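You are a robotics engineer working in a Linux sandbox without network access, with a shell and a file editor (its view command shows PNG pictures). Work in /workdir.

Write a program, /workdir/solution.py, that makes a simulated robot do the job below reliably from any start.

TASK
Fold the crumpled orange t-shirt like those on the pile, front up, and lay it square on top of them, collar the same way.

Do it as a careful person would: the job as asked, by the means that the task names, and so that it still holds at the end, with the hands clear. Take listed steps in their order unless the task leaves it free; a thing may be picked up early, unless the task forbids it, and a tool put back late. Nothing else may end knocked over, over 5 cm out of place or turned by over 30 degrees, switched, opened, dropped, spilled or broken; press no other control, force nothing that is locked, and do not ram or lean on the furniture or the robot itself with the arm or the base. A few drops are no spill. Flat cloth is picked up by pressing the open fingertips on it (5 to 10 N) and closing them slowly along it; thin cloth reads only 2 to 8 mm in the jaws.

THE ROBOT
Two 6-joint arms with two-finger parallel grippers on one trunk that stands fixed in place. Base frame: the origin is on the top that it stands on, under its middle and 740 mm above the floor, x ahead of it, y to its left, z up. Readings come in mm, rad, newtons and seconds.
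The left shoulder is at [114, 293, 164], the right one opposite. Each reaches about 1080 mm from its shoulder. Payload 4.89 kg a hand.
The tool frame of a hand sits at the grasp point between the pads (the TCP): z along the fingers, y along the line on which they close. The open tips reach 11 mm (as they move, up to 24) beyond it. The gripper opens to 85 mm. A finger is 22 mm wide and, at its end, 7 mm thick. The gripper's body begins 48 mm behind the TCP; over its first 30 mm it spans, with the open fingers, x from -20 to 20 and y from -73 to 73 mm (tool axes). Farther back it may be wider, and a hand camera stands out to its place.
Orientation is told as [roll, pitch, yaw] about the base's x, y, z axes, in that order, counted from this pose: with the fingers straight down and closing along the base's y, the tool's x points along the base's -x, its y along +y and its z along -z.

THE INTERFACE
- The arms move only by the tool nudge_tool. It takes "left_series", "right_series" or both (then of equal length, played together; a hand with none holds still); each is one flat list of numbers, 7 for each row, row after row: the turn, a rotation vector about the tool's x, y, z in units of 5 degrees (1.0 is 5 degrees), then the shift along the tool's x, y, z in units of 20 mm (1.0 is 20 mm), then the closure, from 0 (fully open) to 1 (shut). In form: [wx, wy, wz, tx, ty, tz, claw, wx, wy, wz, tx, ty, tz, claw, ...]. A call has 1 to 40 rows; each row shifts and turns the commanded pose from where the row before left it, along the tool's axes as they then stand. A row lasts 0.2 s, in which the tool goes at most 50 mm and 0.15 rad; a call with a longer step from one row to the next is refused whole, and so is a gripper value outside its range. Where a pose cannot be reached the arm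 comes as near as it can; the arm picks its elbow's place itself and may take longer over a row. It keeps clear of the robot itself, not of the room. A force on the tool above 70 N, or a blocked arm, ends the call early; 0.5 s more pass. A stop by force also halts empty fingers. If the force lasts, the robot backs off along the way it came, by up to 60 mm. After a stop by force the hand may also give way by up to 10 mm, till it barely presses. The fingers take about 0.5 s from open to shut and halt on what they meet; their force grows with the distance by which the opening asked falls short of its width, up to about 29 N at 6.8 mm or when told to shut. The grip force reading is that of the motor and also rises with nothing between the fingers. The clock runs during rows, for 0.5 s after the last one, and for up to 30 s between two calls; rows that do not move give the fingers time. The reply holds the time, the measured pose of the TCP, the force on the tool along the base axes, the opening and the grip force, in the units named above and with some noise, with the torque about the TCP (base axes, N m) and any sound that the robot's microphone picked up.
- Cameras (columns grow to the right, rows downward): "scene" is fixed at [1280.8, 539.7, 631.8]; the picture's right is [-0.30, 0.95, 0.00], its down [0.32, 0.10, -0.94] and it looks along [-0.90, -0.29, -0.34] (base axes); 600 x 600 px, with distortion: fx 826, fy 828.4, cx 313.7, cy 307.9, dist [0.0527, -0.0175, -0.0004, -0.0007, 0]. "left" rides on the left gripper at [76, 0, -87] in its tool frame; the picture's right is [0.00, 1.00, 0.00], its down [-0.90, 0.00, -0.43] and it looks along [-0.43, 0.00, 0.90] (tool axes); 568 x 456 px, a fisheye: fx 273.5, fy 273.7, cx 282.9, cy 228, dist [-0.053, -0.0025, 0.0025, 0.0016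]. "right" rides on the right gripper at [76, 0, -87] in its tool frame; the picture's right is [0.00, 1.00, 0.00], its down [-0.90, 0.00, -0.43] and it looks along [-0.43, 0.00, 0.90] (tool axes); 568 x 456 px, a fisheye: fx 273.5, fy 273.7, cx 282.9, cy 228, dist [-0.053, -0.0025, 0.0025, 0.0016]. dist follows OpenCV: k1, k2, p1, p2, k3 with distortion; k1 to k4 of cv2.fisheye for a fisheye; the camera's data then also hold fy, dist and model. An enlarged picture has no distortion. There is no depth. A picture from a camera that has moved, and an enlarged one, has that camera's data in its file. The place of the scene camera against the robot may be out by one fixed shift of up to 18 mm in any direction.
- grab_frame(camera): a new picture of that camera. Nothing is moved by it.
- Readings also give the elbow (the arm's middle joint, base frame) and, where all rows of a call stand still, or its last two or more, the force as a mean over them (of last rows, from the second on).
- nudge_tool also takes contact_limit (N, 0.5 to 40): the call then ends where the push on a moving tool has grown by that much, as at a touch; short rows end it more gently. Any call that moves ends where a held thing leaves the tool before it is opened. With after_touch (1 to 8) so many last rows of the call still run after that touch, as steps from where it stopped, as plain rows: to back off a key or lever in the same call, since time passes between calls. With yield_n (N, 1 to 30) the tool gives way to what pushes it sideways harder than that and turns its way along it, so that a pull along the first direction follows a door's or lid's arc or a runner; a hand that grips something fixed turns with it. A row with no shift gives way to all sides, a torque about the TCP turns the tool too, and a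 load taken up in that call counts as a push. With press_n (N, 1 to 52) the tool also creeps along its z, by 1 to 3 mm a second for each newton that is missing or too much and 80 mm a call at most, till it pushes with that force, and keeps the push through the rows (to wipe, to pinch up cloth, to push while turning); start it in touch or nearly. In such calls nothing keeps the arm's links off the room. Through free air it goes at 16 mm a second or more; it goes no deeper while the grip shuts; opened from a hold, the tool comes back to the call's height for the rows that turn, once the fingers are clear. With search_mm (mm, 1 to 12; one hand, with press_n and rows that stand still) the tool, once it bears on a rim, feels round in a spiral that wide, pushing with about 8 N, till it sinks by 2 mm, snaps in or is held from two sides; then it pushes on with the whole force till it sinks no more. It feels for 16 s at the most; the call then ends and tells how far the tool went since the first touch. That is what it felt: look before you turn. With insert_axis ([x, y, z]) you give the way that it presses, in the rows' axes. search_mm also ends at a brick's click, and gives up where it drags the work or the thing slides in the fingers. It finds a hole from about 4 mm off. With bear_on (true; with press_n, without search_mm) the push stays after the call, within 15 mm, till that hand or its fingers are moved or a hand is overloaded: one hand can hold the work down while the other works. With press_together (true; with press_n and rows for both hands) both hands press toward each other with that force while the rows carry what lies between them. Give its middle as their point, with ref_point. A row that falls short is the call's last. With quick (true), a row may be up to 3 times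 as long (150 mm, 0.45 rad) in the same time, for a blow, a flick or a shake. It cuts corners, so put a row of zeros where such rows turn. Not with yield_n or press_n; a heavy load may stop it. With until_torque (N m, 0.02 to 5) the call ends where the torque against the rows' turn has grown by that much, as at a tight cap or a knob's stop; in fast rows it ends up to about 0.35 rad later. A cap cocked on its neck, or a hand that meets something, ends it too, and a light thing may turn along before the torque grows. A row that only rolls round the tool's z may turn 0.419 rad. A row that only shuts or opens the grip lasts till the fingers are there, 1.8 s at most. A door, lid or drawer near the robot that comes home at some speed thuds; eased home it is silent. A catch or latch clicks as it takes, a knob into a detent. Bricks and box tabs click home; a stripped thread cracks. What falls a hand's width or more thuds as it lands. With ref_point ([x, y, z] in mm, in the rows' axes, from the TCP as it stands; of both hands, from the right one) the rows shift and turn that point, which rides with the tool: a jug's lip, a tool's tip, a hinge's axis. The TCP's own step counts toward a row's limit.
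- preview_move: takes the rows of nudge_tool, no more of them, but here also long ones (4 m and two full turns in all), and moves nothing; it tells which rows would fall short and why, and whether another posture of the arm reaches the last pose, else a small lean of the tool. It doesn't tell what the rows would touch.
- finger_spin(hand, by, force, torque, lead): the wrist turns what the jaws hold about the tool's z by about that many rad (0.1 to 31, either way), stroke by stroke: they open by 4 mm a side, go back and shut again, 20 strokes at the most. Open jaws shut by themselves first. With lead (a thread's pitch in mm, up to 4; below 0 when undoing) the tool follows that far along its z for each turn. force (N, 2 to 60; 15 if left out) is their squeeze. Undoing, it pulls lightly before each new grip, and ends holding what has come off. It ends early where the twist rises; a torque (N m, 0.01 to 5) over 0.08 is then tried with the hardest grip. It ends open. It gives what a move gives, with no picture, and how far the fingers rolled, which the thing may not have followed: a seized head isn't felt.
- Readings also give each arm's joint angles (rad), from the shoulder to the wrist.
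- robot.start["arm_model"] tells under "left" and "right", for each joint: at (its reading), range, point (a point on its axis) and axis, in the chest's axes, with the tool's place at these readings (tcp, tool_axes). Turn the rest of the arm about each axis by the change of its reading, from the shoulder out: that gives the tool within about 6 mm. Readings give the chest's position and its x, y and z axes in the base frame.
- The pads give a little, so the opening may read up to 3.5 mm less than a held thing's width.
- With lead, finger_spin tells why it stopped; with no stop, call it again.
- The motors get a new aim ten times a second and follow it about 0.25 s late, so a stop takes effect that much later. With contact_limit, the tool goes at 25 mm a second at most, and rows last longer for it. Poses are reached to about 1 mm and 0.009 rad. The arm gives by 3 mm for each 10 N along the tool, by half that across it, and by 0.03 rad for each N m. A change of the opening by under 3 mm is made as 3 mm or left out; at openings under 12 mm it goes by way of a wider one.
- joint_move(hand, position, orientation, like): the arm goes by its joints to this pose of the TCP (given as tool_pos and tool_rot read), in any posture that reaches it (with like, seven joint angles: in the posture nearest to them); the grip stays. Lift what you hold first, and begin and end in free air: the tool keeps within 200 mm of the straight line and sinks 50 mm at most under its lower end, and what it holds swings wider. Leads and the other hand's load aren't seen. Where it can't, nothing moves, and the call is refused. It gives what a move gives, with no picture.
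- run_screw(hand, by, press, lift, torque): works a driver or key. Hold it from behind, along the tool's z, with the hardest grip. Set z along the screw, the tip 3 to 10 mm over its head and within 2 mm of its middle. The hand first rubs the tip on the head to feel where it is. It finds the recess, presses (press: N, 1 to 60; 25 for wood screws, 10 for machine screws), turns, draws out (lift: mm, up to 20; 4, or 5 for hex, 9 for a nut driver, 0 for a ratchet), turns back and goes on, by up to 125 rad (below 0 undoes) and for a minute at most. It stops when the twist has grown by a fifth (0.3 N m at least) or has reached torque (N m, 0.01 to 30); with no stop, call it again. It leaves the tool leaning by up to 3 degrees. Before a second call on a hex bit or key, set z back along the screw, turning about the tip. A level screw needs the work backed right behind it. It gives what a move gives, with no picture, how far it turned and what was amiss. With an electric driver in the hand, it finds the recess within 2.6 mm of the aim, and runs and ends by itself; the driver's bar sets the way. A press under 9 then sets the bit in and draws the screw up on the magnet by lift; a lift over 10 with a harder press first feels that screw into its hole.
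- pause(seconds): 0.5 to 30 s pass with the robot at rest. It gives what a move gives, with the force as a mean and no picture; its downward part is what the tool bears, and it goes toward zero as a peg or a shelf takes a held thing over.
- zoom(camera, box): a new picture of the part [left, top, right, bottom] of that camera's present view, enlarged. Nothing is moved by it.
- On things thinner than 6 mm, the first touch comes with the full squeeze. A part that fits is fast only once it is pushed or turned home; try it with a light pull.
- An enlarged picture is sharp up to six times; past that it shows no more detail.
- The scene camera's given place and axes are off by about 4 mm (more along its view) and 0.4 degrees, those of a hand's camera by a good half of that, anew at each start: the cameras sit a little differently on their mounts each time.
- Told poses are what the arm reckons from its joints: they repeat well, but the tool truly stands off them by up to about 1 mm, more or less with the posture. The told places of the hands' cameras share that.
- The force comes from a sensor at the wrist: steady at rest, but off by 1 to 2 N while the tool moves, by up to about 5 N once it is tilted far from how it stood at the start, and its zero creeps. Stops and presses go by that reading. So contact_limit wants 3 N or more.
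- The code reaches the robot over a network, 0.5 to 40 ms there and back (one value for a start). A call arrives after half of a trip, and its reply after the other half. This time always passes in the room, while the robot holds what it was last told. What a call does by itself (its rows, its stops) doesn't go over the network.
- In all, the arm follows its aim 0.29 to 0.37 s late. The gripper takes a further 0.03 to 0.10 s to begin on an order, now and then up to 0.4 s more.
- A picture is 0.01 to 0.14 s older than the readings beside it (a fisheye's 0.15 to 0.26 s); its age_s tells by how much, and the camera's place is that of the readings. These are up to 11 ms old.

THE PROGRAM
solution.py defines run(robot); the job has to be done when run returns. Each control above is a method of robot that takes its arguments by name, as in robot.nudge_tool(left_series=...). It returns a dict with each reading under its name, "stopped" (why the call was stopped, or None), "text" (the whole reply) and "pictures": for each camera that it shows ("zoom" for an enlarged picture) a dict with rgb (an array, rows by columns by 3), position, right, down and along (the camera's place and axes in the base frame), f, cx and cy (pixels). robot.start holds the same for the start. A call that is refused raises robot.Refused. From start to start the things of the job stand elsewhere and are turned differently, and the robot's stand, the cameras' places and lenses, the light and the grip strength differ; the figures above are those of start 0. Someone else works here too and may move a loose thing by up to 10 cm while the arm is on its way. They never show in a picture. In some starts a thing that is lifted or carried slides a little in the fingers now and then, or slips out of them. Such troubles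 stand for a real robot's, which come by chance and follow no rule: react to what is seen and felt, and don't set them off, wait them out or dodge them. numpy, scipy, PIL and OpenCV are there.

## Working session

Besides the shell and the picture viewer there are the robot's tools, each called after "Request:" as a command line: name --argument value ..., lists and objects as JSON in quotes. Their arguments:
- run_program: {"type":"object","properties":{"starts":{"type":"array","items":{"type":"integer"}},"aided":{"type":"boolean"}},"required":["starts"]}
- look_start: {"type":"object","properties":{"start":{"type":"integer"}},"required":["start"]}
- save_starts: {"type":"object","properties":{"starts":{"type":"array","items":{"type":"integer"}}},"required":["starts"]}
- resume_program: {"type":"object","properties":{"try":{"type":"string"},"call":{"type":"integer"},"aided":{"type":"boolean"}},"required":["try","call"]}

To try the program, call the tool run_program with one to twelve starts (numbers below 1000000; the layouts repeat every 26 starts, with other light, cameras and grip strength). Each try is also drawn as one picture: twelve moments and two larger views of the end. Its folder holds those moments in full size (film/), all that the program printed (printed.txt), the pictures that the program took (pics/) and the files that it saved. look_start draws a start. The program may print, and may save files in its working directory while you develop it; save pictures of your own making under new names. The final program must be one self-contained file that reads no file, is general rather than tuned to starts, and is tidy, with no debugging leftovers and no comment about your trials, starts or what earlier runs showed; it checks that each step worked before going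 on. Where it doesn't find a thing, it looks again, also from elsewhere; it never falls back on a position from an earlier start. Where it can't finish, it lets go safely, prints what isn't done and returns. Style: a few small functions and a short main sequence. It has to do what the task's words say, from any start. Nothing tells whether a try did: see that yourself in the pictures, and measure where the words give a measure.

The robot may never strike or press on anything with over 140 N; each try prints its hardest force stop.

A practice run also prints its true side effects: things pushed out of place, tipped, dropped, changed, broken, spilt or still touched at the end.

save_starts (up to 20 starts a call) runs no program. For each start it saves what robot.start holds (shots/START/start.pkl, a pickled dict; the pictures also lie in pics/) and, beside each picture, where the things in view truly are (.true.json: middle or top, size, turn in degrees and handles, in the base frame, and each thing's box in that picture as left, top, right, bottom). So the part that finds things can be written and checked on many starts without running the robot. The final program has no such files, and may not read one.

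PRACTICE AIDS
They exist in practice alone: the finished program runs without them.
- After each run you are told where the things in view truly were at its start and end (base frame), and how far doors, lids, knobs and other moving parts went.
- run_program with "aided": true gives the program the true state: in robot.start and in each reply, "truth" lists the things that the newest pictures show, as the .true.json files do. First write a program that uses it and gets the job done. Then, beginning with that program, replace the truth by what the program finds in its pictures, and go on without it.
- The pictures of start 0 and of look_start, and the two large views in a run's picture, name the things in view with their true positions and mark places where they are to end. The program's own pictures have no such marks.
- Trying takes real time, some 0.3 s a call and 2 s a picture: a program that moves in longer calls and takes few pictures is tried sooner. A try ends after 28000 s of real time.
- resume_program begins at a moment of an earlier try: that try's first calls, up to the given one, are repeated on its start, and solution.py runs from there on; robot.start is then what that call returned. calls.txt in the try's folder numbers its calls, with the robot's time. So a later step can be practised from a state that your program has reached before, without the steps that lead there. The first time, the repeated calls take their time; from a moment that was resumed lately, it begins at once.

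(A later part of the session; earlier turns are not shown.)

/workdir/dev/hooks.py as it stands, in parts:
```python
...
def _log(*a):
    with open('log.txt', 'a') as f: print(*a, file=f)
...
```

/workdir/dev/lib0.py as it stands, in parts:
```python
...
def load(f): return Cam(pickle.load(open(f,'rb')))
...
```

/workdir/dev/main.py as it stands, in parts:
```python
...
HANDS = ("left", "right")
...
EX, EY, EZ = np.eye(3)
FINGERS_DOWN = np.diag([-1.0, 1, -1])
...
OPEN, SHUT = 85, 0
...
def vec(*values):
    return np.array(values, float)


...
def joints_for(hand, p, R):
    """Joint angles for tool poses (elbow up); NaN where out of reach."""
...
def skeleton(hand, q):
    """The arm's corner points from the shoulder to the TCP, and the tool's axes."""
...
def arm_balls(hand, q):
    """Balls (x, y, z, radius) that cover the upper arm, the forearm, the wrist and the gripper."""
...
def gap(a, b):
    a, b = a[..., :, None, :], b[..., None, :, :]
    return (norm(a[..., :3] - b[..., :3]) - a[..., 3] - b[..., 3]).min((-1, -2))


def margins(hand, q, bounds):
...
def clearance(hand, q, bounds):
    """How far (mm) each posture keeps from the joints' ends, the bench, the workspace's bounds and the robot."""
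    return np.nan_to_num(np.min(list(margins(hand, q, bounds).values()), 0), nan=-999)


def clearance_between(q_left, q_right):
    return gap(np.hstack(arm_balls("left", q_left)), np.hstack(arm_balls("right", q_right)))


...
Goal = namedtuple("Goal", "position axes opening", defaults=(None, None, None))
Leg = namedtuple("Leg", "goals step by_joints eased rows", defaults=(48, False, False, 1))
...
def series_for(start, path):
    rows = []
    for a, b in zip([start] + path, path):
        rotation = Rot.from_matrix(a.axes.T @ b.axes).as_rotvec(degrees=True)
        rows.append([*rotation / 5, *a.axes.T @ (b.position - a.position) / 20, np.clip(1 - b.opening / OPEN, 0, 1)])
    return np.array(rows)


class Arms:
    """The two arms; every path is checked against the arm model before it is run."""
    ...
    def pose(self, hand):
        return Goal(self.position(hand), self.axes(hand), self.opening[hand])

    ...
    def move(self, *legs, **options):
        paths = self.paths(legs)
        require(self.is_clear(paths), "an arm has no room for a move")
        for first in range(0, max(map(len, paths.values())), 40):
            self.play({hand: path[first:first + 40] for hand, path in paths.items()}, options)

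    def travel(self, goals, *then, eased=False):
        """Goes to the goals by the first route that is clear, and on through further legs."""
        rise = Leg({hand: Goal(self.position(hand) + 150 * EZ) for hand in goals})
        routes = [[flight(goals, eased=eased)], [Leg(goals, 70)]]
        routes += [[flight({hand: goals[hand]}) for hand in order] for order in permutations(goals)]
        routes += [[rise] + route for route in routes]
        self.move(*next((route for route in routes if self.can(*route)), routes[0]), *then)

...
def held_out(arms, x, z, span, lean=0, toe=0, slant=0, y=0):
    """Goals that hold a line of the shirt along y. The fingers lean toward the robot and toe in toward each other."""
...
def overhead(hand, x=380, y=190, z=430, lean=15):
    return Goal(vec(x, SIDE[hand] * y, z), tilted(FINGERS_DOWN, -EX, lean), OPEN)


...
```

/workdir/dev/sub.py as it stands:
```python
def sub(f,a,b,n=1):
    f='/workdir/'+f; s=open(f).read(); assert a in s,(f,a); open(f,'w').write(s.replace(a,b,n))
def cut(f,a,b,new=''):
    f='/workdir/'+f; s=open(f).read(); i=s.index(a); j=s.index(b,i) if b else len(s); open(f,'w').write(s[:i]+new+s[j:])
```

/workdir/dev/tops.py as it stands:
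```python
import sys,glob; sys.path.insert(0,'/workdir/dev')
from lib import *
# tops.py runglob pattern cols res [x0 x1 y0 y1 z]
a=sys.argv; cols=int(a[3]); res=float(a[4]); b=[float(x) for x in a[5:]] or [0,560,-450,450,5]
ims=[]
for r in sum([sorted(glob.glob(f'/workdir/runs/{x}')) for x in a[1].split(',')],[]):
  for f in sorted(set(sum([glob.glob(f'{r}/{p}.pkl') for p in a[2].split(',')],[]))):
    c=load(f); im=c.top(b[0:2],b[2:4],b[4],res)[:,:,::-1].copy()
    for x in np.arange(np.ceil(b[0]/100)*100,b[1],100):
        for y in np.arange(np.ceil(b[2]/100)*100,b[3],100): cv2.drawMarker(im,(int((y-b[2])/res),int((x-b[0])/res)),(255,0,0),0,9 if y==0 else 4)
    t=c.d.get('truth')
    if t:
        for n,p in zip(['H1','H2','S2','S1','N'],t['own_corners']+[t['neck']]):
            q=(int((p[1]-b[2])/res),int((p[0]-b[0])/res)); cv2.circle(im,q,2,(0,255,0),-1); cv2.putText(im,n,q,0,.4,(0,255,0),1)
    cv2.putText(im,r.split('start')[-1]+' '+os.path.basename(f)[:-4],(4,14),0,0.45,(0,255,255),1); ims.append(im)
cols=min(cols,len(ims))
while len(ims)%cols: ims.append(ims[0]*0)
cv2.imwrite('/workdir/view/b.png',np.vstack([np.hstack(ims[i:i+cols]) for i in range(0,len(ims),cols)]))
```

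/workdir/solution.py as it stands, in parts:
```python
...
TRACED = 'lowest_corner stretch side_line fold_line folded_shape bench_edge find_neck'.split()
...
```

View /workdir/view/a.png

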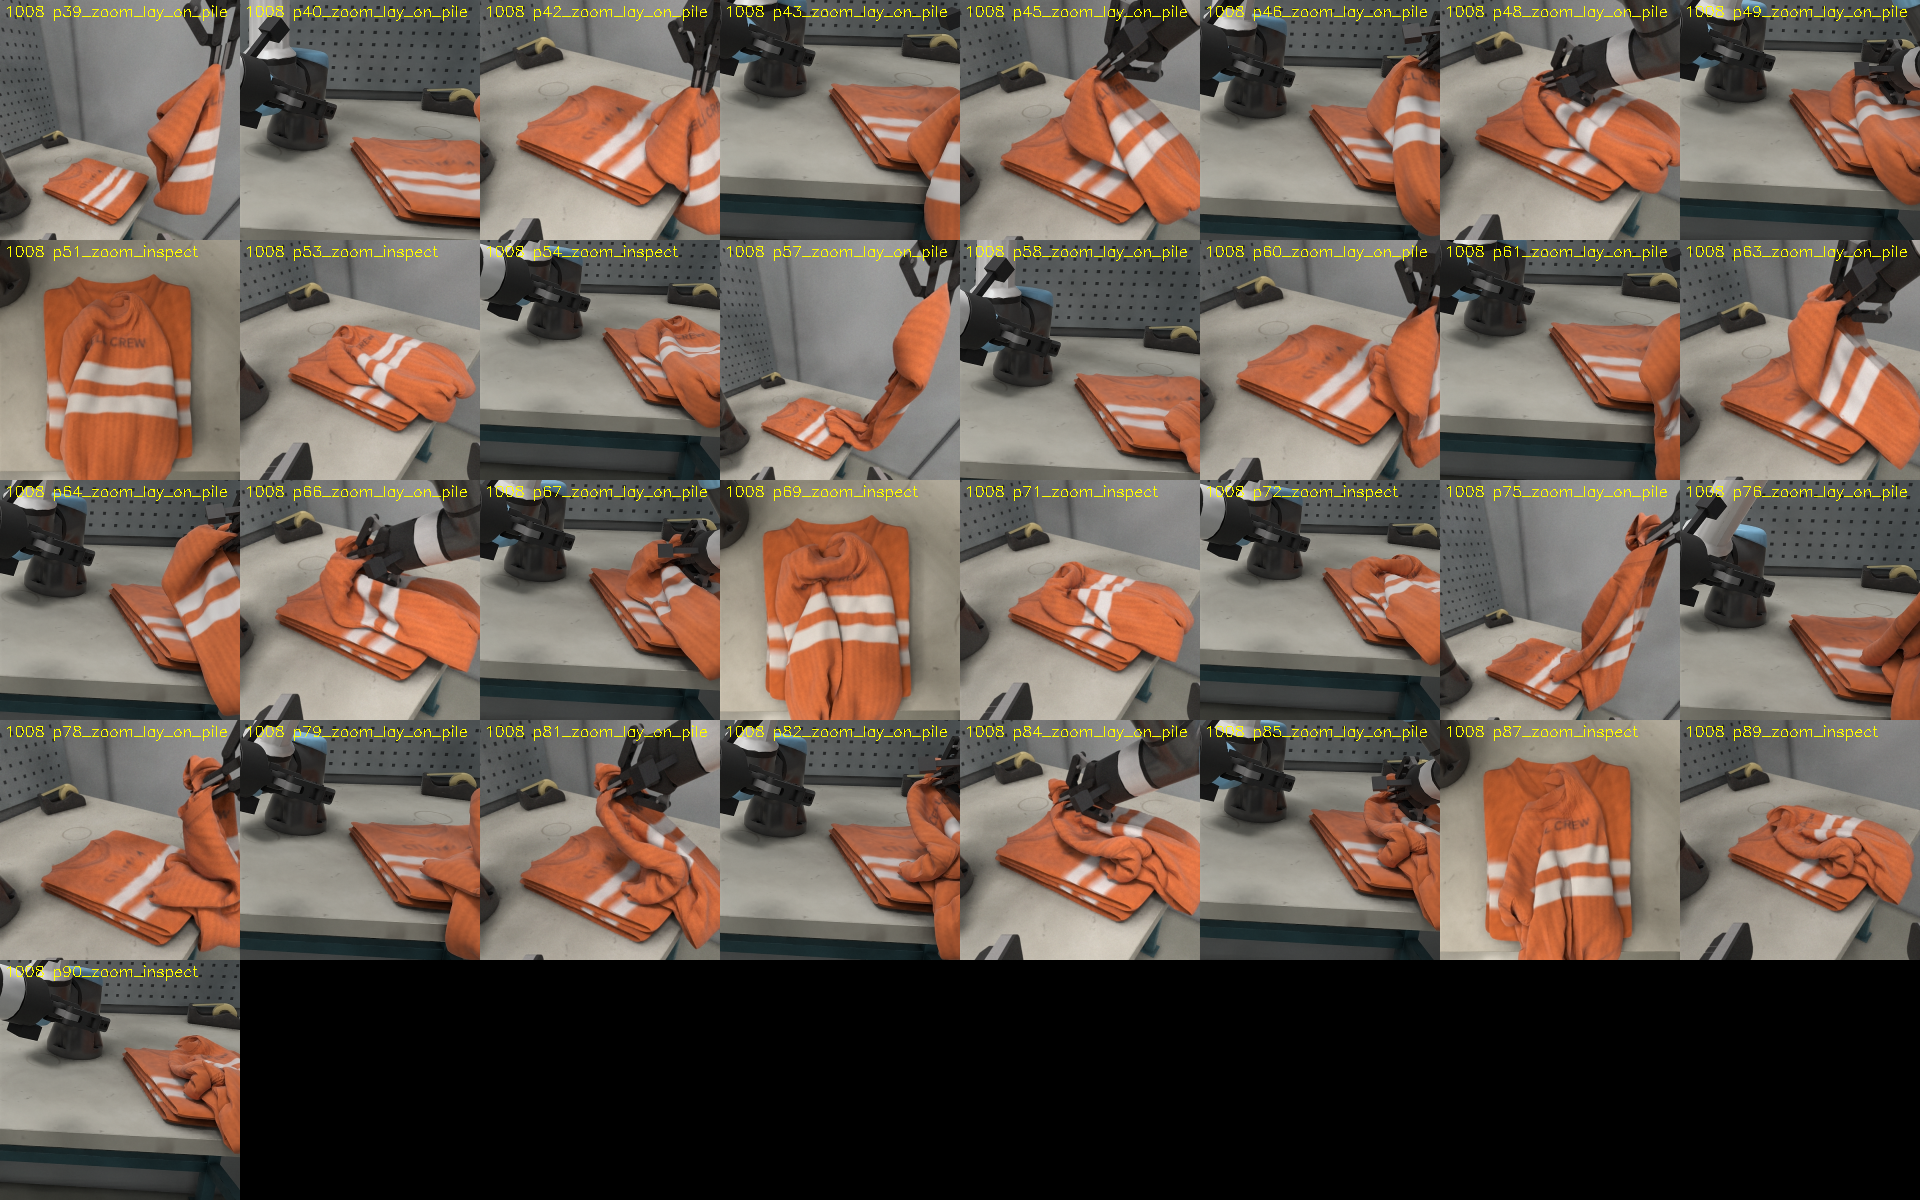

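```bash
cd /workdir && cat > /tmp/r1.py <<'E'
import sys; sys.path.insert(0,'/workdir/dev')
from main import *
rng=np.random.default_rng(0)
def axes_of(P):
    tilt,az,spin=P.T
    return (Rot.from_rotvec(np.radians(tilt)[:,None]*np.column_stack([np.sin(np.radians(az)),-np.cos(np.radians(az)),0*az]))*Rot.from_rotvec(np.radians(spin)[:,None]*EZ)).as_matrix()@FINGERS_DOWN
def cands(hand,p,n=6000,keep=150,least=8):
    P=np.column_stack([rng.uniform(0,85,n),rng.uniform(-180,180,n),rng.uniform(-180,180,n)])
    if hand=='right': P[:,1]=rng.uniform(30,190,n)
    q=joints_for(hand,np.tile(p,(n,1)),axes_of(P)); ok=~np.isnan(q).any(1); P,q=P[ok][:1500],q[ok][:1500]
    if not len(q): return P,q,np.zeros(0)
    c=clearance(hand,q,[-255,900]); ok=c>least
    return P[ok][:keep],q[ok][:keep],c[ok][:keep]
def best(pr,pl):
    Pr,qr,cr=cands('right',pr); Pl,ql,cl=cands('left',pl,keep=100)
    if not len(qr) or not len(ql): return -99,None,None
    Br=np.hstack(arm_balls('right',qr))[:,20:]; Bl=np.hstack(arm_balls('left',ql))
    G=np.array([gap(b[None],Bl) for b in Br]); i,j=np.unravel_index(G.argmax(),G.shape)
    return G[i,j],Pr[i],Pl[j]
if __name__=='__main__':
  for y in (520,563,590,613):
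    for x in (80,120,160,200,240,280,360):
        g,a,b=best(vec(x,y,68),vec(x,y+223,68)); print(y,x,round(g),a if a is None else a.round(),b if b is None else b.round())
E
time python /tmp/r1.py; grep -h "survey ->" runs/01[789]*/log.txt | sort | uniq | cut -c1-150 | awk 'NR%2==0' | head -20
```

```text
520 80 -16 [ 62. 162. 157.] [ 79.  31. 143.]
520 120 1 [ 75. 147.  76.] [ 67. 178.  84.]
520 160 27 [  65.  160. -157.] [  52.  173. -145.]
520 200 66 [  73.  154. -145.] [  64. -179.  -51.]
520 240 100 [  68.  152. -154.] [  53.  168. -121.]
520 280 110 [ 71. 130. 175.] [ 65. 179. 144.]
520 360 183 [  73.  140. -141.] [  40. -167.  -83.]
563 80 -22 [  74.  149. -146.] [ 71. 158. -93.]
563 120 -4 [  73.  143. -162.] [ 55. 156. -23.]
563 160 19 [ 71. 144. -79.] [  76. -165.   25.]
563 200 52 [  70.  135. -115.] [ 74. 161. -56.]
563 240 77 [  69.  134. -151.] [  61.  178. -130.]
563 280 102 [ 65. 135. -92.] [  78. -173.   48.]
563 360 156 [ 66. 119. 146.] [  71. -172.  -73.]
590 80 -47 [ 69. 139.  69.] [ 60.  40. -76.]
590 120 -20 [  68.  136. -161.] [ 82. 174.  51.]
590 160 7 [ 68. 135.   6.] [ 53. 164. -24.]
590 200 32 [  66.  131. -158.] [  73.  165. -143.]
590 240 60 [ 67. 122. 157.] [ 73. 165. 119.]
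590 280 79 [  63.  122. -118.] [ 64. 176.  98.]
590 360 116 [ 65. 105.  40.] [ 45. 169. 145.]
613 80 -63 [ 65. 127. -60.] [  77.   30. -103.]
613 120 -45 [ 63. 129.  17.] [ 68. 160. -94.]
613 160 -19 [  65.  122. -113.] [ 71. 148. -75.]
613 200 6 [ 63. 121. 178.] [ 76. 161.  79.]
613 240 30 [ 65. 111.  34.] [ 70. 146. -32.]
613 280 54 [ 65. 107.  30.] [ 62. 151. -93.]
613 360 75 [64. 88. 69.] [ 58. 140. -55.]
  survey -> (Rectangle(centre=([ 138.9, -677.1]), collar=([1., 0.]), length=368.5, width=282.5), 430)
  survey -> (Rectangle(centre=([166.1, 674.5]), collar=([-1., -0.]), length=349.3, width=280.7), (366.0))
  survey -> (Rectangle(centre=([209.7, 724.3]), collar=([-1., -0.]), length=357.5, width=285.1), (412.0))
  survey -> (Rectangle(centre=([211.3, 723.7]), collar=([-1., -0.]), length=357.5, width=282.5), (414.0))
  survey -> (Rectangle(centre=([212., 723.]), collar=([-1., 0.]), length=356.0, width=282.0), (414.0))
  survey -> (Rectangle(centre=([213.5, 721.8]), collar=([-1., -0.]), length=349.9, width=278.4), (414.0))
  survey -> (Rectangle(centre=([213.6, 727.6]), collar=([-1., -0.]), length=353.8, width=282.1), (414.0))
  survey -> (Rectangle(centre=([215.5, 724.4]), collar=([-1., -0.]), length=352.8, width=281.3), (414.0))
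  survey -> (Rectangle(centre=([218.8, 722. ]), collar=([-1., -0.]), length=354.8, width=282.4), (416.0))
  survey -> (Rectangle(centre=([259.8, 674.7]), collar=([-1., -0.]), length=353.6, width=281.9), (462.0))
  survey -> (Rectangle(centre=([262.8, 673.9]), collar=([-1., -0.]), length=355.3, width=280.3), (462.0))
  survey -> (Rectangle(centre=([263., 727.]), collar=([-1., 0.]), length=354.0, width=282.0), (464.0))
  survey -> (Rectangle(centre=([263.6, 671. ]), collar=([-1., -0.]), length=352.6, width=279.0), (464.0))
  survey -> (Rectangle(centre=([264. , 671.4]), collar=([-1., -0.]), length=356.7, width=282.3), (462.0))
  survey -> (Rectangle(centre=([264.4, 670.8]), collar=([-1., -0.]), length=353.7, width=280.6), (464.0))
  survey -> (Rectangle(centre=([265.4, 723.6]), collar=([-1., -0.]), length=353.8, width=281.4), (466.0))
  survey -> (Rectangle(centre=([265.5, 670.2]), collar=([-1., -0.]), length=353.2, width=281.3), (464.0))
  survey -> (Rectangle(centre=([266.5, 672.9]), collar=([-1., -0.]), length=350.9, width=278.7), (464.0))
real	0m14.370s
user	0m13.640s
sys	0m0.844s
```

```bash
cd /workdir && python dev/tops.py '019_start17,019_start1008,019_start11,019_start19' 'p*left_take_cross*,p*left_take_collar*' 2 1.1 80 480 -400 480 15
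```

```text
(no output)
```

View /workdir/view/b.png

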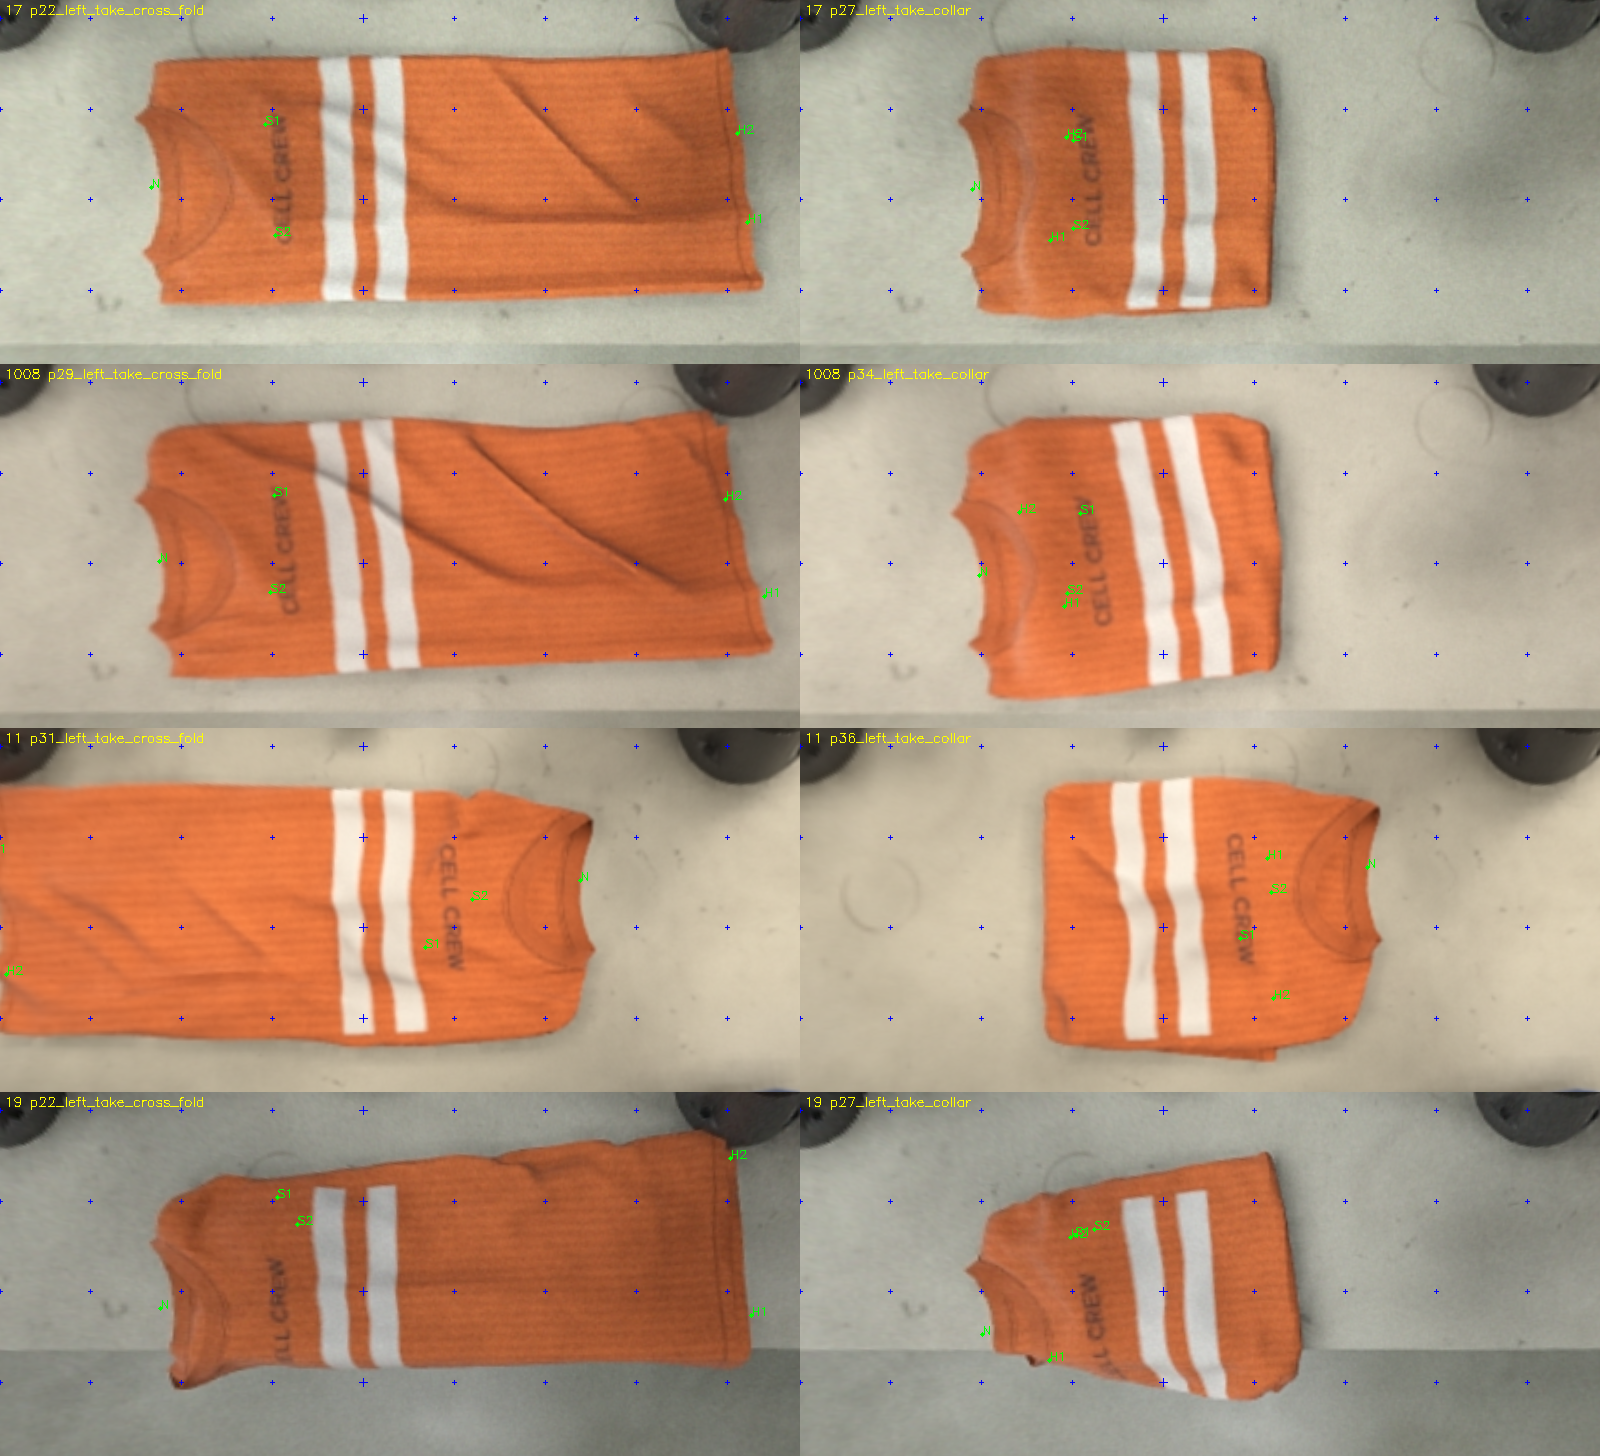

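```bash
cd /workdir && mkdir -p old/src019 && cp src/* old/src019/ && cp dev/exp.py old/src019/exp.py && cat dev/build.sh && cat dev/fake.py && grep -rh -A3 "preview" runs/00*/printed.txt 2>/dev/null | head -10
```

```text
#!/bin/bash
cd /workdir; cat src/[a-z]_*.py > dev/main.py; cat dev/main.py dev/hooks.py dev/exp.py > solution.py
"""kinematic stand-in with crude pictures, for checking that the program's moves pass the guards"""
import sys,os,pickle,json,importlib; sys.path.insert(0,'/workdir/dev'); sys.path.insert(0,'/workdir')
import numpy as np, cv2
from scipy.spatial.transform import Rotation as Rot
from lib0 import Cam,unit,vec,R0
HANDS=('left','right'); norm=np.linalg.norm
def edge_of(k):
    k%=26; return 685 if k in(11,23) else 315 if k==4 else 365 if k==19 else 410 if k in(0,6,8,12,14,15,18,22,25) else 465
HALF=np.array([(0,19),(30,17),(55,10),(77,0),(90,15),(211,58),(370,170),(285,290),(237,280),(237,672)],float); SH=np.vstack([HALF,HALF[:0:-1]*[-1,1]])
def rect(u,a,b): return np.array([(-u,a),(u,a),(u,b),(-u,b)],float)
def stripes(u): return [rect(u,217,249),rect(u,271,304)]
class Fake:
    Refused=ValueError
    def __init__(s,k,S):
        j=k if os.path.exists(f'/workdir/shots/{k}') else k%26
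        s.start=pickle.load(open(f'/workdir/shots/{j}/start.pkl','rb')); s.heap=json.load(open(f'/workdir/shots/{j}/pics/000_scene.true.json'))['things'][0]
        s.st=dict(s.start); s.st['text']=''; s.S=S; s.E=edge_of(k); s.rays={}; s.last=None; s.stage=None; s.lays=0; s.opened=0; s.collar='right'; s.rng=np.random.default_rng(k); s.off=s.rng.uniform([50,-35,675],[110,35,752])
    def pose(s,h): return np.array(s.st[h+'_tool_pos']),Rot.from_euler('xyz',s.st[h+'_tool_rot']).as_matrix()@R0
    def sync(s):
        if s.stage!=s.S._spy.stage: s.stage=s.S._spy.stage; s.opened=0; s.lays+=s.stage=='lay_open'
    def nudge_tool(s,**a):
        s.sync(); st=s.st=dict(s.st); hs=[h for h in HANDS if h+'_series' in a]; rows={h:np.reshape(a[h+'_series'],(-1,7)) for h in hs}; n=len(rows[hs[0]]); assert n<=40
        lim=(150,.45) if a.get('quick') else (50,.15)
        for i in range(n):
            if 'contact_limit' in a and len(hs)==2 and norm(s.pose('left')[0]-s.pose('right')[0])>{'spread_diagonal':785}.get(s.stage,630): break
            for h in hs:
                p,R=s.pose(h); r=rows[h][i]
                assert norm(r[3:6])*20<=lim[0] and norm(np.radians(r[:3]*5))<=lim[1] and 0<=r[6]<=1,r
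                p=p+R@r[3:6]*20; R=R@Rot.from_rotvec(np.radians(r[:3]*5)).as_matrix()
                if st[h+'_width']==4 and r[6]<.9: s.opened+=1
                st[h+'_tool_pos']=p; st[h+'_tool_rot']=Rot.from_matrix(R@R0).as_euler('xyz'); st[h+'_width']=round(max(4,85*(1-r[6])),1)
        st['time']=round(st['time']+n*.2+.6,1)
        return st
    def zoom(s,**a): return {'pictures':{'zoom':s.start['pictures']['scene']}}
    def pause(s,seconds): s.st['time']+=seconds; return s.st
    def shapes(s):
        E=min(s.E,480); out=[]
        def put(poly,st,o,d,z): d=unit(d); A=np.array([[-d[1],d[0]],d]); out.append((poly@A+o,[x@A+o for x in st],z))
        if s.E<600: put(rect(140,0,355),stripes(141),vec(s.E-378,724),vec(1,.02),38)
        else: put(rect(140,0,355),stripes(141),vec(311,-654),vec(-1,.02),38)
        g=s.stage
        inner=s.S.INNER_CREASE+8; sh=s.S.K['shift']
        if g in('survey','pick_up') and max(s.pose(h)[0][2] for h in HANDS)<800: out.append((np.array(s.heap['corners'])[:,:2],[],5))
        t=1 if s.collar=='left' else -1
        if g=='take_shoulder': put(SH,stripes(145),vec(235,40*t),vec(.91,-.42*t),5)
        if g=='take_side': put(np.maximum(SH,[-20,-99])*[t,1],[np.maximum(x,[30,-99])*[t,1] for x in stripes(150)]*(s.lays>(t>0)),vec(min(E,465)-257,340*t),vec(0,-t),5)
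        if g=='take_cross_fold': put(rect(141,0,665),stripes(142),vec(inner+141,t*(350-sh)),vec(0.01,-t),15)
        elif g=='take_collar': put(np.clip(SH,[-141,0],[141,362]),stripes(142),vec(inner+141,t*(330-sh)),vec(0.01,-t),20)
        return out
    def grab_frame(s,camera):
        s.sync(); d=dict(s.start['pictures'][camera])
        if camera=='scene': return {'pictures':{camera:d}}
        p,R=s.pose(camera); d.update(position=p+R@vec(76,0,-87),right=R[:,1],down=R@unit([-.9,0,-.43]),along=R@unit([-.43,0,.9]))
        c=Cam(d)
        if camera not in s.rays: s.rays[camera]=c.ray(np.dstack(np.indices(d['rgb'].shape[:2])[::-1]))@c.A.T
        v=s.rays[camera]@c.A; im=np.zeros(v.shape,np.uint8)+150
        def on(z): return (c.p+v*((z-c.p[2])/np.minimum(v[...,2:],-1e-3)))[...,:2]
        if s.E<600: im[on(0)[...,0]<s.E]=180
        for poly,st,z in s.shapes():
            T=np.zeros((2400,2400),np.uint8); cv2.fillPoly(T,[(poly+1200).astype(np.int32)],1)
            for x in st: cv2.fillPoly(T,[(x+1200).astype(np.int32)],2)
            m=cv2.remap(T,np.clip(on(z)+1200,-5,3000).astype(np.float32),None,cv2.INTER_NEAREST); im[m==1]=(220,115,68); im[m==2]=210
        for h in HANDS:
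            q=s.pose(h)[0]
            if q[2]>800:
                for t in np.arange(0,400,6.):
                    s.collar=h; z=s.pose(h)[1][:,2]*[1,1,0]; P=q-z*s.off[0]*(1-t/500)+np.cross(z,[0,0,1])*s.off[1]+vec(0,0,t-s.off[2]); cv2.circle(im,tuple(c.project(P).astype(int).tolist()),int((4+min(t*.5,60))*273/norm(P-c.p)),(150,75,45),-1)
        d['rgb']=im; return {'pictures':{camera:d}}
if __name__=='__main__':
    import solution
    for k in sys.argv[1:]:
        importlib.reload(solution)
        d=f'/tmp/f_start{k}'; os.system(f'rm -rf {d}; mkdir -p {d}'); os.chdir(d); r=Fake(int(k),solution); solution.run(r)
        L=open('log.txt').read().split('\n'); print(k,r.E,r.stage,L[-2],*[l for l in L if '!!' in l or ('Error' in l)][:3])
```

```bash
cd /workdir && cat > dev/exp.py <<'E'
STAGES = []; TRACED = []
def axes_of(P):
    tilt, az, spin = np.atleast_2d(P).T.astype(float)
    return (Rot.from_rotvec(np.radians(tilt)[:,None]*np.column_stack([np.sin(np.radians(az)),-np.cos(np.radians(az)),0*az]))*Rot.from_rotvec(np.radians(az+spin-180)[:,None]*EZ)).as_matrix()@FINGERS_DOWN
def experiment(robot, k):
    rng = np.random.default_rng(k); arms = Arms(robot); arms.bounds = [-255, 900]; out = []
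    def ask(goals, tag):
        series = {h + '_series': series_for(arms.pose(h), [g]).ravel().tolist() for h, g in goals.items()}
        try: r = robot.r.preview_move(**series); text = r['text']
        except Exception as e: text = 'EXC ' + str(e); r = {}
        if len(out) < 3: _log(list(r), text)
        out.append((tag, {h: tuple(g) for h, g in goals.items()}, text)); pickle.dump(out, open('prev.pkl', 'wb'))
    arms.move(Leg({hand: overhead(hand) for hand in HANDS}, 80))
    t0 = time.time()
    if k in (0, 1, 6):
        arms.travel({'left': Goal(vec(330, 800, 250), axes_of([55, 175, 0])[0], SHUT)})
        arms.travel({'right': Goal(vec(300, 560, 160), axes_of([68, 122, 0])[0], SHUT)})
        while time.time() - t0 < 200 and len(out) < 600:
            x, y, z = rng.uniform(80, 240), rng.uniform(530, 610), rng.choice([68, 68, 110])
            Pr = np.column_stack([rng.uniform(58, 78, 40), rng.uniform(110, 160, 40), rng.uniform(-40, 40, 40)])
            Pl = vec(rng.uniform(0, 72), rng.uniform(130, 230), rng.uniform(-30, 30)); pr, pl = vec(x, y, z), vec(x + rng.uniform(-30, 10), y + 250, z)
            ql = joints_for('left', pl, axes_of(Pl)); qr = joints_for('right', np.tile(pr, (40, 1)), axes_of(Pr))
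            ok = clearance('right', qr, arms.bounds) > 0
            if not ok.any() or clearance('left', ql, arms.bounds)[0] < 5: continue
            g = clearance_between(ql, qr[ok]); i = g.argmax()
            if -25 < g[i] < 45: ask({'left': Goal(pl, axes_of(Pl)[0], SHUT), 'right': Goal(pr, axes_of(Pr[ok][i])[0], SHUT)}, (Pl, Pr[ok][i], g[i]))
    else:
        arms.travel(held_out(arms, 260, 250, 560, 40, 0))
        while time.time() - t0 < 200 and len(out) < 600:
            p = vec(rng.uniform(60, 240), rng.uniform(150, 380), rng.uniform(30, 320)); P = vec(rng.uniform(0, 88), rng.uniform(110, 230), rng.uniform(-180, 180))
            c = clearance('left', joints_for('left', p, axes_of(P)), arms.bounds)[0]
            if -15 < c < 50: ask({'left': Goal(p, axes_of(P)[0], SHUT)}, (P, c))
E
bash dev/build.sh
```

```text
(no output)
```

Request:
run_program --starts '[0,1,6,7,8]' --aided true

```text
start 0: the program ran to its end; ended at 2 s after 1 calls; force stops 0; side effects: none; picture: runs/020_start0/film.png
truly, at the start (base frame, mm): orange t-shirt middle [235.0, 122.0, 41.0], its own corners (two of the hem, then the upper outer ends) [[269.0, 109.0, 2.0], [349.0, 159.0, 2.0], [225.0, 181.0, 1.0], [313.0, -5.0, 1.0]], the middle of its top edge [226.0, 129.0, 3.0], 14% lying open
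truly, at the end (base frame, mm): orange t-shirt middle [235.0, 122.0, 41.0], its own corners (two of the hem, then the upper outer ends) [[269.0, 109.0, 2.0], [349.0, 159.0, 2.0], [225.0, 181.0, 1.0], [313.0, -5.0, 1.0]], the middle of its top edge [226.0, 129.0, 3.0], 14% lying open

start 1: the program ran to its end; ended at 2 s after 1 calls; force stops 0; side effects: none; picture: runs/020_start1/film.png
truly, at the start (base frame, mm): orange t-shirt middle [245.0, 20.0, 41.0], its own corners (two of the hem, then the upper outer ends) [[281.0, 12.0, 2.0], [353.0, 74.0, 2.0], [227.0, 77.0, 1.0], [342.0, -94.0, 1.0]], the middle of its top edge [236.0, 26.0, 3.0], 14% lying open
truly, at the end (base frame, mm): orange t-shirt middle [245.0, 20.0, 41.0], its own corners (two of the hem, then the upper outer ends) [[281.0, 12.0, 2.0], [353.0, 74.0, 2.0], [227.0, 77.0, 1.0], [342.0, -94.0, 1.0]], the middle of its top edge [236.0, 26.0, 3.0], 14% lying open

start 6: the program ran to its end; ended at 2 s after 1 calls; force stops 0; side effects: none; picture: runs/020_start6/film.png
truly, at the start (base frame, mm): orange t-shirt middle [183.0, 59.0, 41.0], its own corners (two of the hem, then the upper outer ends) [[220.0, 59.0, 2.0], [276.0, 134.0, 2.0], [153.0, 111.0, 1.0], [301.0, -32.0, 1.0]], the middle of its top edge [173.0, 62.0, 3.0], 14% lying open; folded orange t-shirt middle [212.0, 724.0, 29.0], turned 91.0 degrees; folded orange t-shirt middle [194.0, 719.0, 9.0], turned 89.0 degrees
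truly, at the end (base frame, mm): orange t-shirt middle [183.0, 59.0, 41.0], its own corners (two of the hem, then the upper outer ends) [[220.0, 59.0, 2.0], [276.0, 134.0, 2.0], [153.0, 111.0, 1.0], [301.0, -32.0, 1.0]], the middle of its top edge [173.0, 62.0, 3.0], 14% lying open

start 7: the program ran to its end; ended at 16 s after 602 calls; force stops 0; side effects: none; picture: runs/020_start7/film.png
truly, at the start (base frame, mm): orange t-shirt middle [218.0, 92.0, 41.0], its own corners (two of the hem, then the upper outer ends) [[248.0, 70.0, 2.0], [338.0, 98.0, 2.0], [224.0, 151.0, 1.0], [260.0, -51.0, 1.0]], the middle of its top edge [211.0, 101.0, 3.0], 14% lying open
truly, at the end (base frame, mm): orange t-shirt middle [218.0, 92.0, 41.0], its own corners (two of the hem, then the upper outer ends) [[248.0, 70.0, 2.0], [338.0, 98.0, 2.0], [224.0, 151.0, 1.0], [260.0, -51.0, 1.0]], the middle of its top edge [211.0, 101.0, 3.0], 14% lying open

start 8: the program ran to its end; ended at 13 s after 602 calls; force stops 0; side effects: none; picture: runs/020_start8/film.png
truly, at the start (base frame, mm): orange t-shirt middle [185.0, 113.0, 41.0], its own corners (two of the hem, then the upper outer ends) [[220.0, 103.0, 2.0], [295.0, 160.0, 2.0], [170.0, 171.0, 1.0], [274.0, -7.0, 1.0]], the middle of its top edge [176.0, 119.0, 3.0], 14% lying open; folded orange t-shirt middle [211.0, 724.0, 29.0], turned 91.0 degrees
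truly, at the end (base frame, mm): orange t-shirt middle [185.0, 113.0, 41.0], its own corners (two of the hem, then the upper outer ends) [[220.0, 103.0, 2.0], [295.0, 160.0, 2.0], [170.0, 171.0, 1.0], [274.0, -7.0, 1.0]], the middle of its top edge [176.0, 119.0, 3.0], 14% lying open
```

```bash
cd /workdir; cat runs/020_start0/log.txt | cut -c1-400; cat runs/020_start7/log.txt | cut -c1-600; cat > /tmp/r2.py <<'E'
import sys,pickle,re,collections; sys.path.insert(0,'/workdir/dev')
from main import *
D=sum([pickle.load(open(f'/workdir/runs/020_start{k}/prev.pkl','rb')) for k in (7,8)],[])
print(collections.Counter(re.sub(r'-?[\d.]+','N',d[2])[:170] for d in D).most_common(8))
E
python /tmp/r2.py
```

```text
  #1 mv4 t=1.6 r=2 L[379 190 430] F[-0.2 -0.1 -0.1] w85.2 R[ 380 -190  430] F[-0.9  0.9 -1. ] w85.2 
  !! an arm has no room for a move ('left', 'fore', -2, '7/8', array([330., 800., 250.]), array([-0.9,  0.3,  1.6,  1.2,  2.3, -0.7])) ('between', np.float64(307.0992565760087))
~~~~~~~~~~^^^^^^^^^^^^^^^^^^^^^^^^^^^^^^^^^^^^^^^^^^^^^^^^^^^^^^^^^^^^^^^^^^^^
  File "solution.py", line 507, in travel
    self.move(*next((route for route in routes if self.can(*route)), routes[0]), *then)
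    ~~~~~~~~~^^^^^^^^^^^^^^^^^^^^^^^^^^^^^^^^^^^^^^^^^^^^^^^^^^^^^^^^^^^^^^^^^^^^^^^^^^
  File "solution.py", line 497, in move
    require(self.is_clear(paths), "an arm has no room for a move")
    ~~~~~~~^^^^^^^^^^^^^^^^^^^^^^^^^^^^^^^^^^^^^^^^^^^^^^^^^^^^^^^
  File "solution.py", line 1018, in require
    _require(condition, trouble)
    ~~~~~~~~^^^^^^^^^^^^^^^^^^^^
  File "solution.py", line 36, in require
    raise Setback(trouble)
<run_path>.Setback: an arm has no room for a move

END 1.6
  #1 mv3 t=1.3 r=2 L[380 190 430] F[-0.4 -0.2 -0.1] w85.3 R[ 380 -190  430] F[-0.1 -0.6 -0.8] w85.3 
  #2 mv6 t=3.3 r=4 L[258 280 250] F[-1.2  0.  -0.1] w85.3 R[ 258 -281  252] F[ 0.3 -0.9 -1.2] w85.3 
['stopped', 'text', 'every row is in reach', 'truth', 'pictures'] every row is in reach
['stopped', 'text', 'left hand would fall short', 'truth', 'pictures'] left hand would fall short: row 1 (row 1: joint 6 at its end (1 is at the shoulder); short by 53.0 mm and 0.873 rad; another posture of the arm reaches the last pose)
['stopped', 'text', 'every row is in reach', 'truth', 'pictures'] every row is in reach
END 3.3
[('every row is in reach', 702), ("left hand would fall short: row N (row N: the arm would meet the robot's body; short by N mm and N rad; no clear posture reaches the last pose from here; it does with the", 213), ('left hand would fall short: row N (row N: joint N at its end (N is at the shoulder); short by N mm and N rad; another posture of the arm reaches the last pose)', 204), ('left hand would fall short: row N (row N: joint N at its end (N is at the shoulder); short by N mm and N rad; no clear posture reaches the last pose from here; it does wi', 54), ("left hand would fall short: row N (row N: the arm would meet the robot's body; short by N mm and N rad; another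 posture of the arm reaches the last pose)", 16), ("left hand would fall short: row N (row N: the arm would meet the robot's body; short by N mm and N rad; no clear posture reaches the last pose from here)", 9), ('left hand would fall short: row N (row N: joint N at its end (N is at the shoulder); short by N mm and N rad; no clear posture reaches the last pose from here)', 2)]
```

```bash
cd /workdir && cat >> /tmp/r2.py <<'E'
D=[d for d in D if 'joint' not in d[2]]
Q=np.vstack([joints_for('left',d[1]['left'][0],d[1]['left'][1]) for d in D]); bad=np.array(['body' in d[2] for d in D])
M=margins('left',Q,[-255,900]); names=list(M); A=np.array([M[n] for n in names]).T
for i,n in enumerate(names):
    oth=np.delete(A,i,1).min(1)>25
    print(n,'ok min',A[~bad,i].min().round(), 'bad (others>25) pct',np.percentile(A[bad&oth,i],[0,50,90,100]).round() if (bad&oth).any() else None,(bad&oth).sum())
P,R=skeleton('left',Q)
np.set_printoptions(suppress=True,precision=2,linewidth=200)
for j in np.flatnonzero(bad&(A.min(1)>12))[:25]: print(P[j,7].round(),D[j][0][0].round(),Q[j],names[A[j].argmin()],A[j].min().round(),re.findall(r'short by .*? rad',D[j][2]))
E
python /tmp/r2.py | tail -n +2
python - <<'E'
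import sys; sys.path.insert(0,'/workdir/dev')
from sub import *
sub('dev/exp.py',"vec(330, 800, 250), axes_of([55, 175, 0])[0]","vec(280, 800, 200), axes_of([40, 175, 0])[0]")
sub('dev/exp.py',"vec(300, 560, 160)","vec(280, 560, 160)")
E
bash dev/build.sh; python dev/fake.py 0; cut -c1-200 /tmp/f_start0/log.txt | head
```

```text
joint ok min -13.0 bad (others>25) pct [ 23. 135. 177. 185.] 24
back ok min -15.0 bad (others>25) pct [-10. 160. 249. 249.] 27
front ok min 365.0 bad (others>25) pct [453. 519. 577. 630.] 23
table ok min -15.0 bad (others>25) pct [ -7.  80. 173. 239.] 30
wrist ok min -12.0 bad (others>25) pct [ 68. 195. 251. 293.] 23
mast ok min -3.0 bad (others>25) pct [106. 176. 205. 246.] 23
foot ok min -15.0 bad (others>25) pct [-13.  57.  93. 100.] 32
upper ok min 4.0 bad (others>25) pct [-15.   8.  33.  46.] 99
fore ok min 13.0 bad (others>25) pct [ 71.  91.  99. 101.] 23
[215. 333.  67.] [  67.  216. -109.] [-0.54  0.15  2.43  1.4   1.49 -1.87] table 25.0 ['short by 57.0 mm and 0.209 rad']
[149. 196. 152.] [ 73. 209.  -9.] [-0.08 -0.08  2.41  1.09  1.16 -0.03] upper 20.0 ['short by 28.0 mm and 0.297 rad']
[133. 212. 138.] [ 48. 192.  21.] [ 0.14 -0.34  2.43  1.28  1.31  0.62] upper 30.0 ['short by 30.0 mm and 0.349 rad']
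[173. 279.  95.] [ 77. 201.   5.] [-0.24  0.2   2.4   1.25  1.44  0.11] upper 20.0 ['short by 9.0 mm and 0.105 rad']
[ 65. 170.  82.] [ 75. 196.  90.] [0.21 0.12 2.53 1.37 1.1  1.7 ] table 27.0 ['short by 181.0 mm and 1.937 rad']
[129. 377. 290.] [ 58. 210.  16.] [-0.79 -0.57  2.19  0.63  1.8   0.13] foot 25.0 ['short by 24.0 mm and 0.332 rad']
[169. 161. 115.] [ 80. 229. 126.] [-0.22  0.03  2.56  1.24  0.94  2.33] upper 46.0 ['short by 96.0 mm and 1.047 rad']
[125. 205.  49.] [ 32. 202.  19.] [ 0.16 -0.45  2.7   1.75  1.29  0.81] upper 18.0 ['short by 32.0 mm and 0.297 rad']
[137. 152. 109.] [ 52. 224.  39.] [ 0.   -0.43  2.61  1.43  0.99  1.21] upper 20.0 ['short by 47.0 mm and 0.576 rad']
[162. 247. 209.] [  78.  197. -104.] [-0.09 -0.05  2.25  0.84  1.37 -1.77] upper 19.0 ['short by 4.0 mm and 0.035 rad']
[130. 195.  56.] [  57.  205. -157.] [ 0.02 -0.07  2.59  1.58  1.19 -2.48] table 15.0 ['short by 103.0 mm and 0.401 rad']
[137. 305. 166.] [ 44. 147. -27.] [ 0.3  -0.4   2.36  1.2   1.76 -0.66] foot 14.0 ['short by 17.0 mm and 0.087 rad']
[209. 264. 186.] [ 62. 212.  30.] [-0.29 -0.2   2.29  1.01  1.33  0.66] upper 26.0 ['short by 4.0 mm and 0.122 rad']
[102. 174. 220.] [ 62. 217.   0.] [-0.09 -0.57  2.41  0.83  1.08  0.29] upper 13.0 ['short by 55.0 mm and 0.593 rad']
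[142. 222.  93.] [ 77. 195.  70.] [0.02 0.21 2.39 1.26 1.31 1.28] table 39.0 ['short by 18.0 mm and 0.244 rad']
[ 97. 246. 110.] [ 78. 166.  64.] [0.32 0.19 2.34 1.18 1.49 1.13] upper 19.0 ['short by 17.0 mm and 0.192 rad']
[221. 293.  77.] [  28.  221. -163.] [-0.35 -0.53  2.62  1.63  1.4  -2.53] upper 22.0 ['short by 24.0 mm and 0.105 rad']
[105. 219. 152.] [ 44. 173.  84.] [ 0.36 -0.37  2.38  1.26  1.41  1.64] upper 32.0 ['short by 28.0 mm and 0.436 rad']
[160. 212. 151.] [ 69. 214. 126.] [-0.19 -0.16  2.44  1.1   1.2   2.34] upper 20.0 ['short by 69.0 mm and 0.995 rad']
[ 61. 193. 136.] [  55.  172. -117.] [ 0.48 -0.2   2.39  1.25  1.29 -1.85] upper 41.0 ['short by 65.0 mm and 0.175 rad']
[ 64. 179.  62.] [ 61. 195. -92.] [ 0.23 -0.07  2.61  1.54  1.14 -1.35] foot 16.0 ['short by 119.0 mm and 0.175 rad']
[224. 288. 232.] [ 62. 228.  56.] [-0.53 -0.34  2.25  0.86  1.31  1.12] upper 30.0 ['short by 2.0 mm and 0.14 rad']
[115. 224. 247.] [ 60. 200. -39.] [-0.03 -0.45  2.26  0.79  1.3  -0.51] upper 26.0 ['short by 20.0 mm and 0.157 rad']
[190. 219. 168.] [ 71. 216. 162.] [-0.23 -0.12  2.36  1.03  1.19  2.97] joint 23.0 ['short by 31.0 mm and 0.419 rad']
[153. 270.  33.] [ 29. 179.  76.] [ 0.09 -0.36  2.69  1.82  1.54  1.39] upper 19.0 ['short by 41.0 mm and 0.489 rad']
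0 410  END 6.6
  #1 mv4 t=1.4 r=0 L[380 190 430] F[0. 0. 0.] w85.0 R[ 380 -190  430] F[0. 0. 0.] w85.0  
  #2 mv9 t=3.8 r=0 L[280 800 200] F[0. 0. 0.] w4  
  #3 mv11 t=6.6 r=0 R[280 560 160] F[0. 0. 0.] w4  
[] EXC 'Fake' object has no attribute 'preview_move'
[] EXC 'Fake' object has no attribute 'preview_move'
[] EXC 'Fake' object has no attribute 'preview_move'
END 6.6
```

Request:
run_program --starts '[0,1,6]' --aided true

```text
start 0: the program ran to its end; ended at 23 s after 509 calls; force stops 0; side effects: none; picture: runs/021_start0/film.png
truly, at the start (base frame, mm): orange t-shirt middle [235.0, 122.0, 41.0], its own corners (two of the hem, then the upper outer ends) [[269.0, 109.0, 2.0], [349.0, 159.0, 2.0], [225.0, 181.0, 1.0], [313.0, -5.0, 1.0]], the middle of its top edge [226.0, 129.0, 3.0], 14% lying open
truly, at the end (base frame, mm): orange t-shirt middle [235.0, 122.0, 41.0], its own corners (two of the hem, then the upper outer ends) [[269.0, 109.0, 2.0], [349.0, 159.0, 2.0], [225.0, 181.0, 1.0], [313.0, -5.0, 1.0]], the middle of its top edge [226.0, 129.0, 3.0], 14% lying open; folded orange t-shirt middle [212.0, 724.0, 29.0], turned 91.0 degrees; folded orange t-shirt middle [194.0, 719.0, 9.0], turned 89.0 degrees

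start 1: the program ran to its end; ended at 27 s after 479 calls; force stops 0; side effects: none; picture: runs/021_start1/film.png
truly, at the start (base frame, mm): orange t-shirt middle [245.0, 20.0, 41.0], its own corners (two of the hem, then the upper outer ends) [[281.0, 12.0, 2.0], [353.0, 74.0, 2.0], [227.0, 77.0, 1.0], [342.0, -94.0, 1.0]], the middle of its top edge [236.0, 26.0, 3.0], 14% lying open
truly, at the end (base frame, mm): orange t-shirt middle [245.0, 20.0, 41.0], its own corners (two of the hem, then the upper outer ends) [[281.0, 12.0, 2.0], [353.0, 74.0, 2.0], [227.0, 77.0, 1.0], [342.0, -94.0, 1.0]], the middle of its top edge [236.0, 26.0, 3.0], 14% lying open; folded orange t-shirt middle [262.0, 724.0, 29.0], turned 91.0 degrees; folded orange t-shirt middle [244.0, 719.0, 9.0], turned 89.0 degrees

start 6: the program ran to its end; ended at 31 s after 487 calls; force stops 0; side effects: none; picture: runs/021_start6/film.png
truly, at the start (base frame, mm): orange t-shirt middle [183.0, 59.0, 41.0], its own corners (two of the hem, then the upper outer ends) [[220.0, 59.0, 2.0], [276.0, 134.0, 2.0], [153.0, 111.0, 1.0], [301.0, -32.0, 1.0]], the middle of its top edge [173.0, 62.0, 3.0], 14% lying open; folded orange t-shirt middle [212.0, 724.0, 29.0], turned 91.0 degrees; folded orange t-shirt middle [194.0, 719.0, 9.0], turned 89.0 degrees
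truly, at the end (base frame, mm): orange t-shirt middle [183.0, 59.0, 41.0], its own corners (two of the hem, then the upper outer ends) [[220.0, 59.0, 2.0], [276.0, 134.0, 2.0], [153.0, 111.0, 1.0], [301.0, -32.0, 1.0]], the middle of its top edge [173.0, 62.0, 3.0], 14% lying open; folded orange t-shirt middle [212.0, 724.0, 29.0], turned 91.0 degrees; folded orange t-shirt middle [194.0, 719.0, 9.0], turned 89.0 degrees
```

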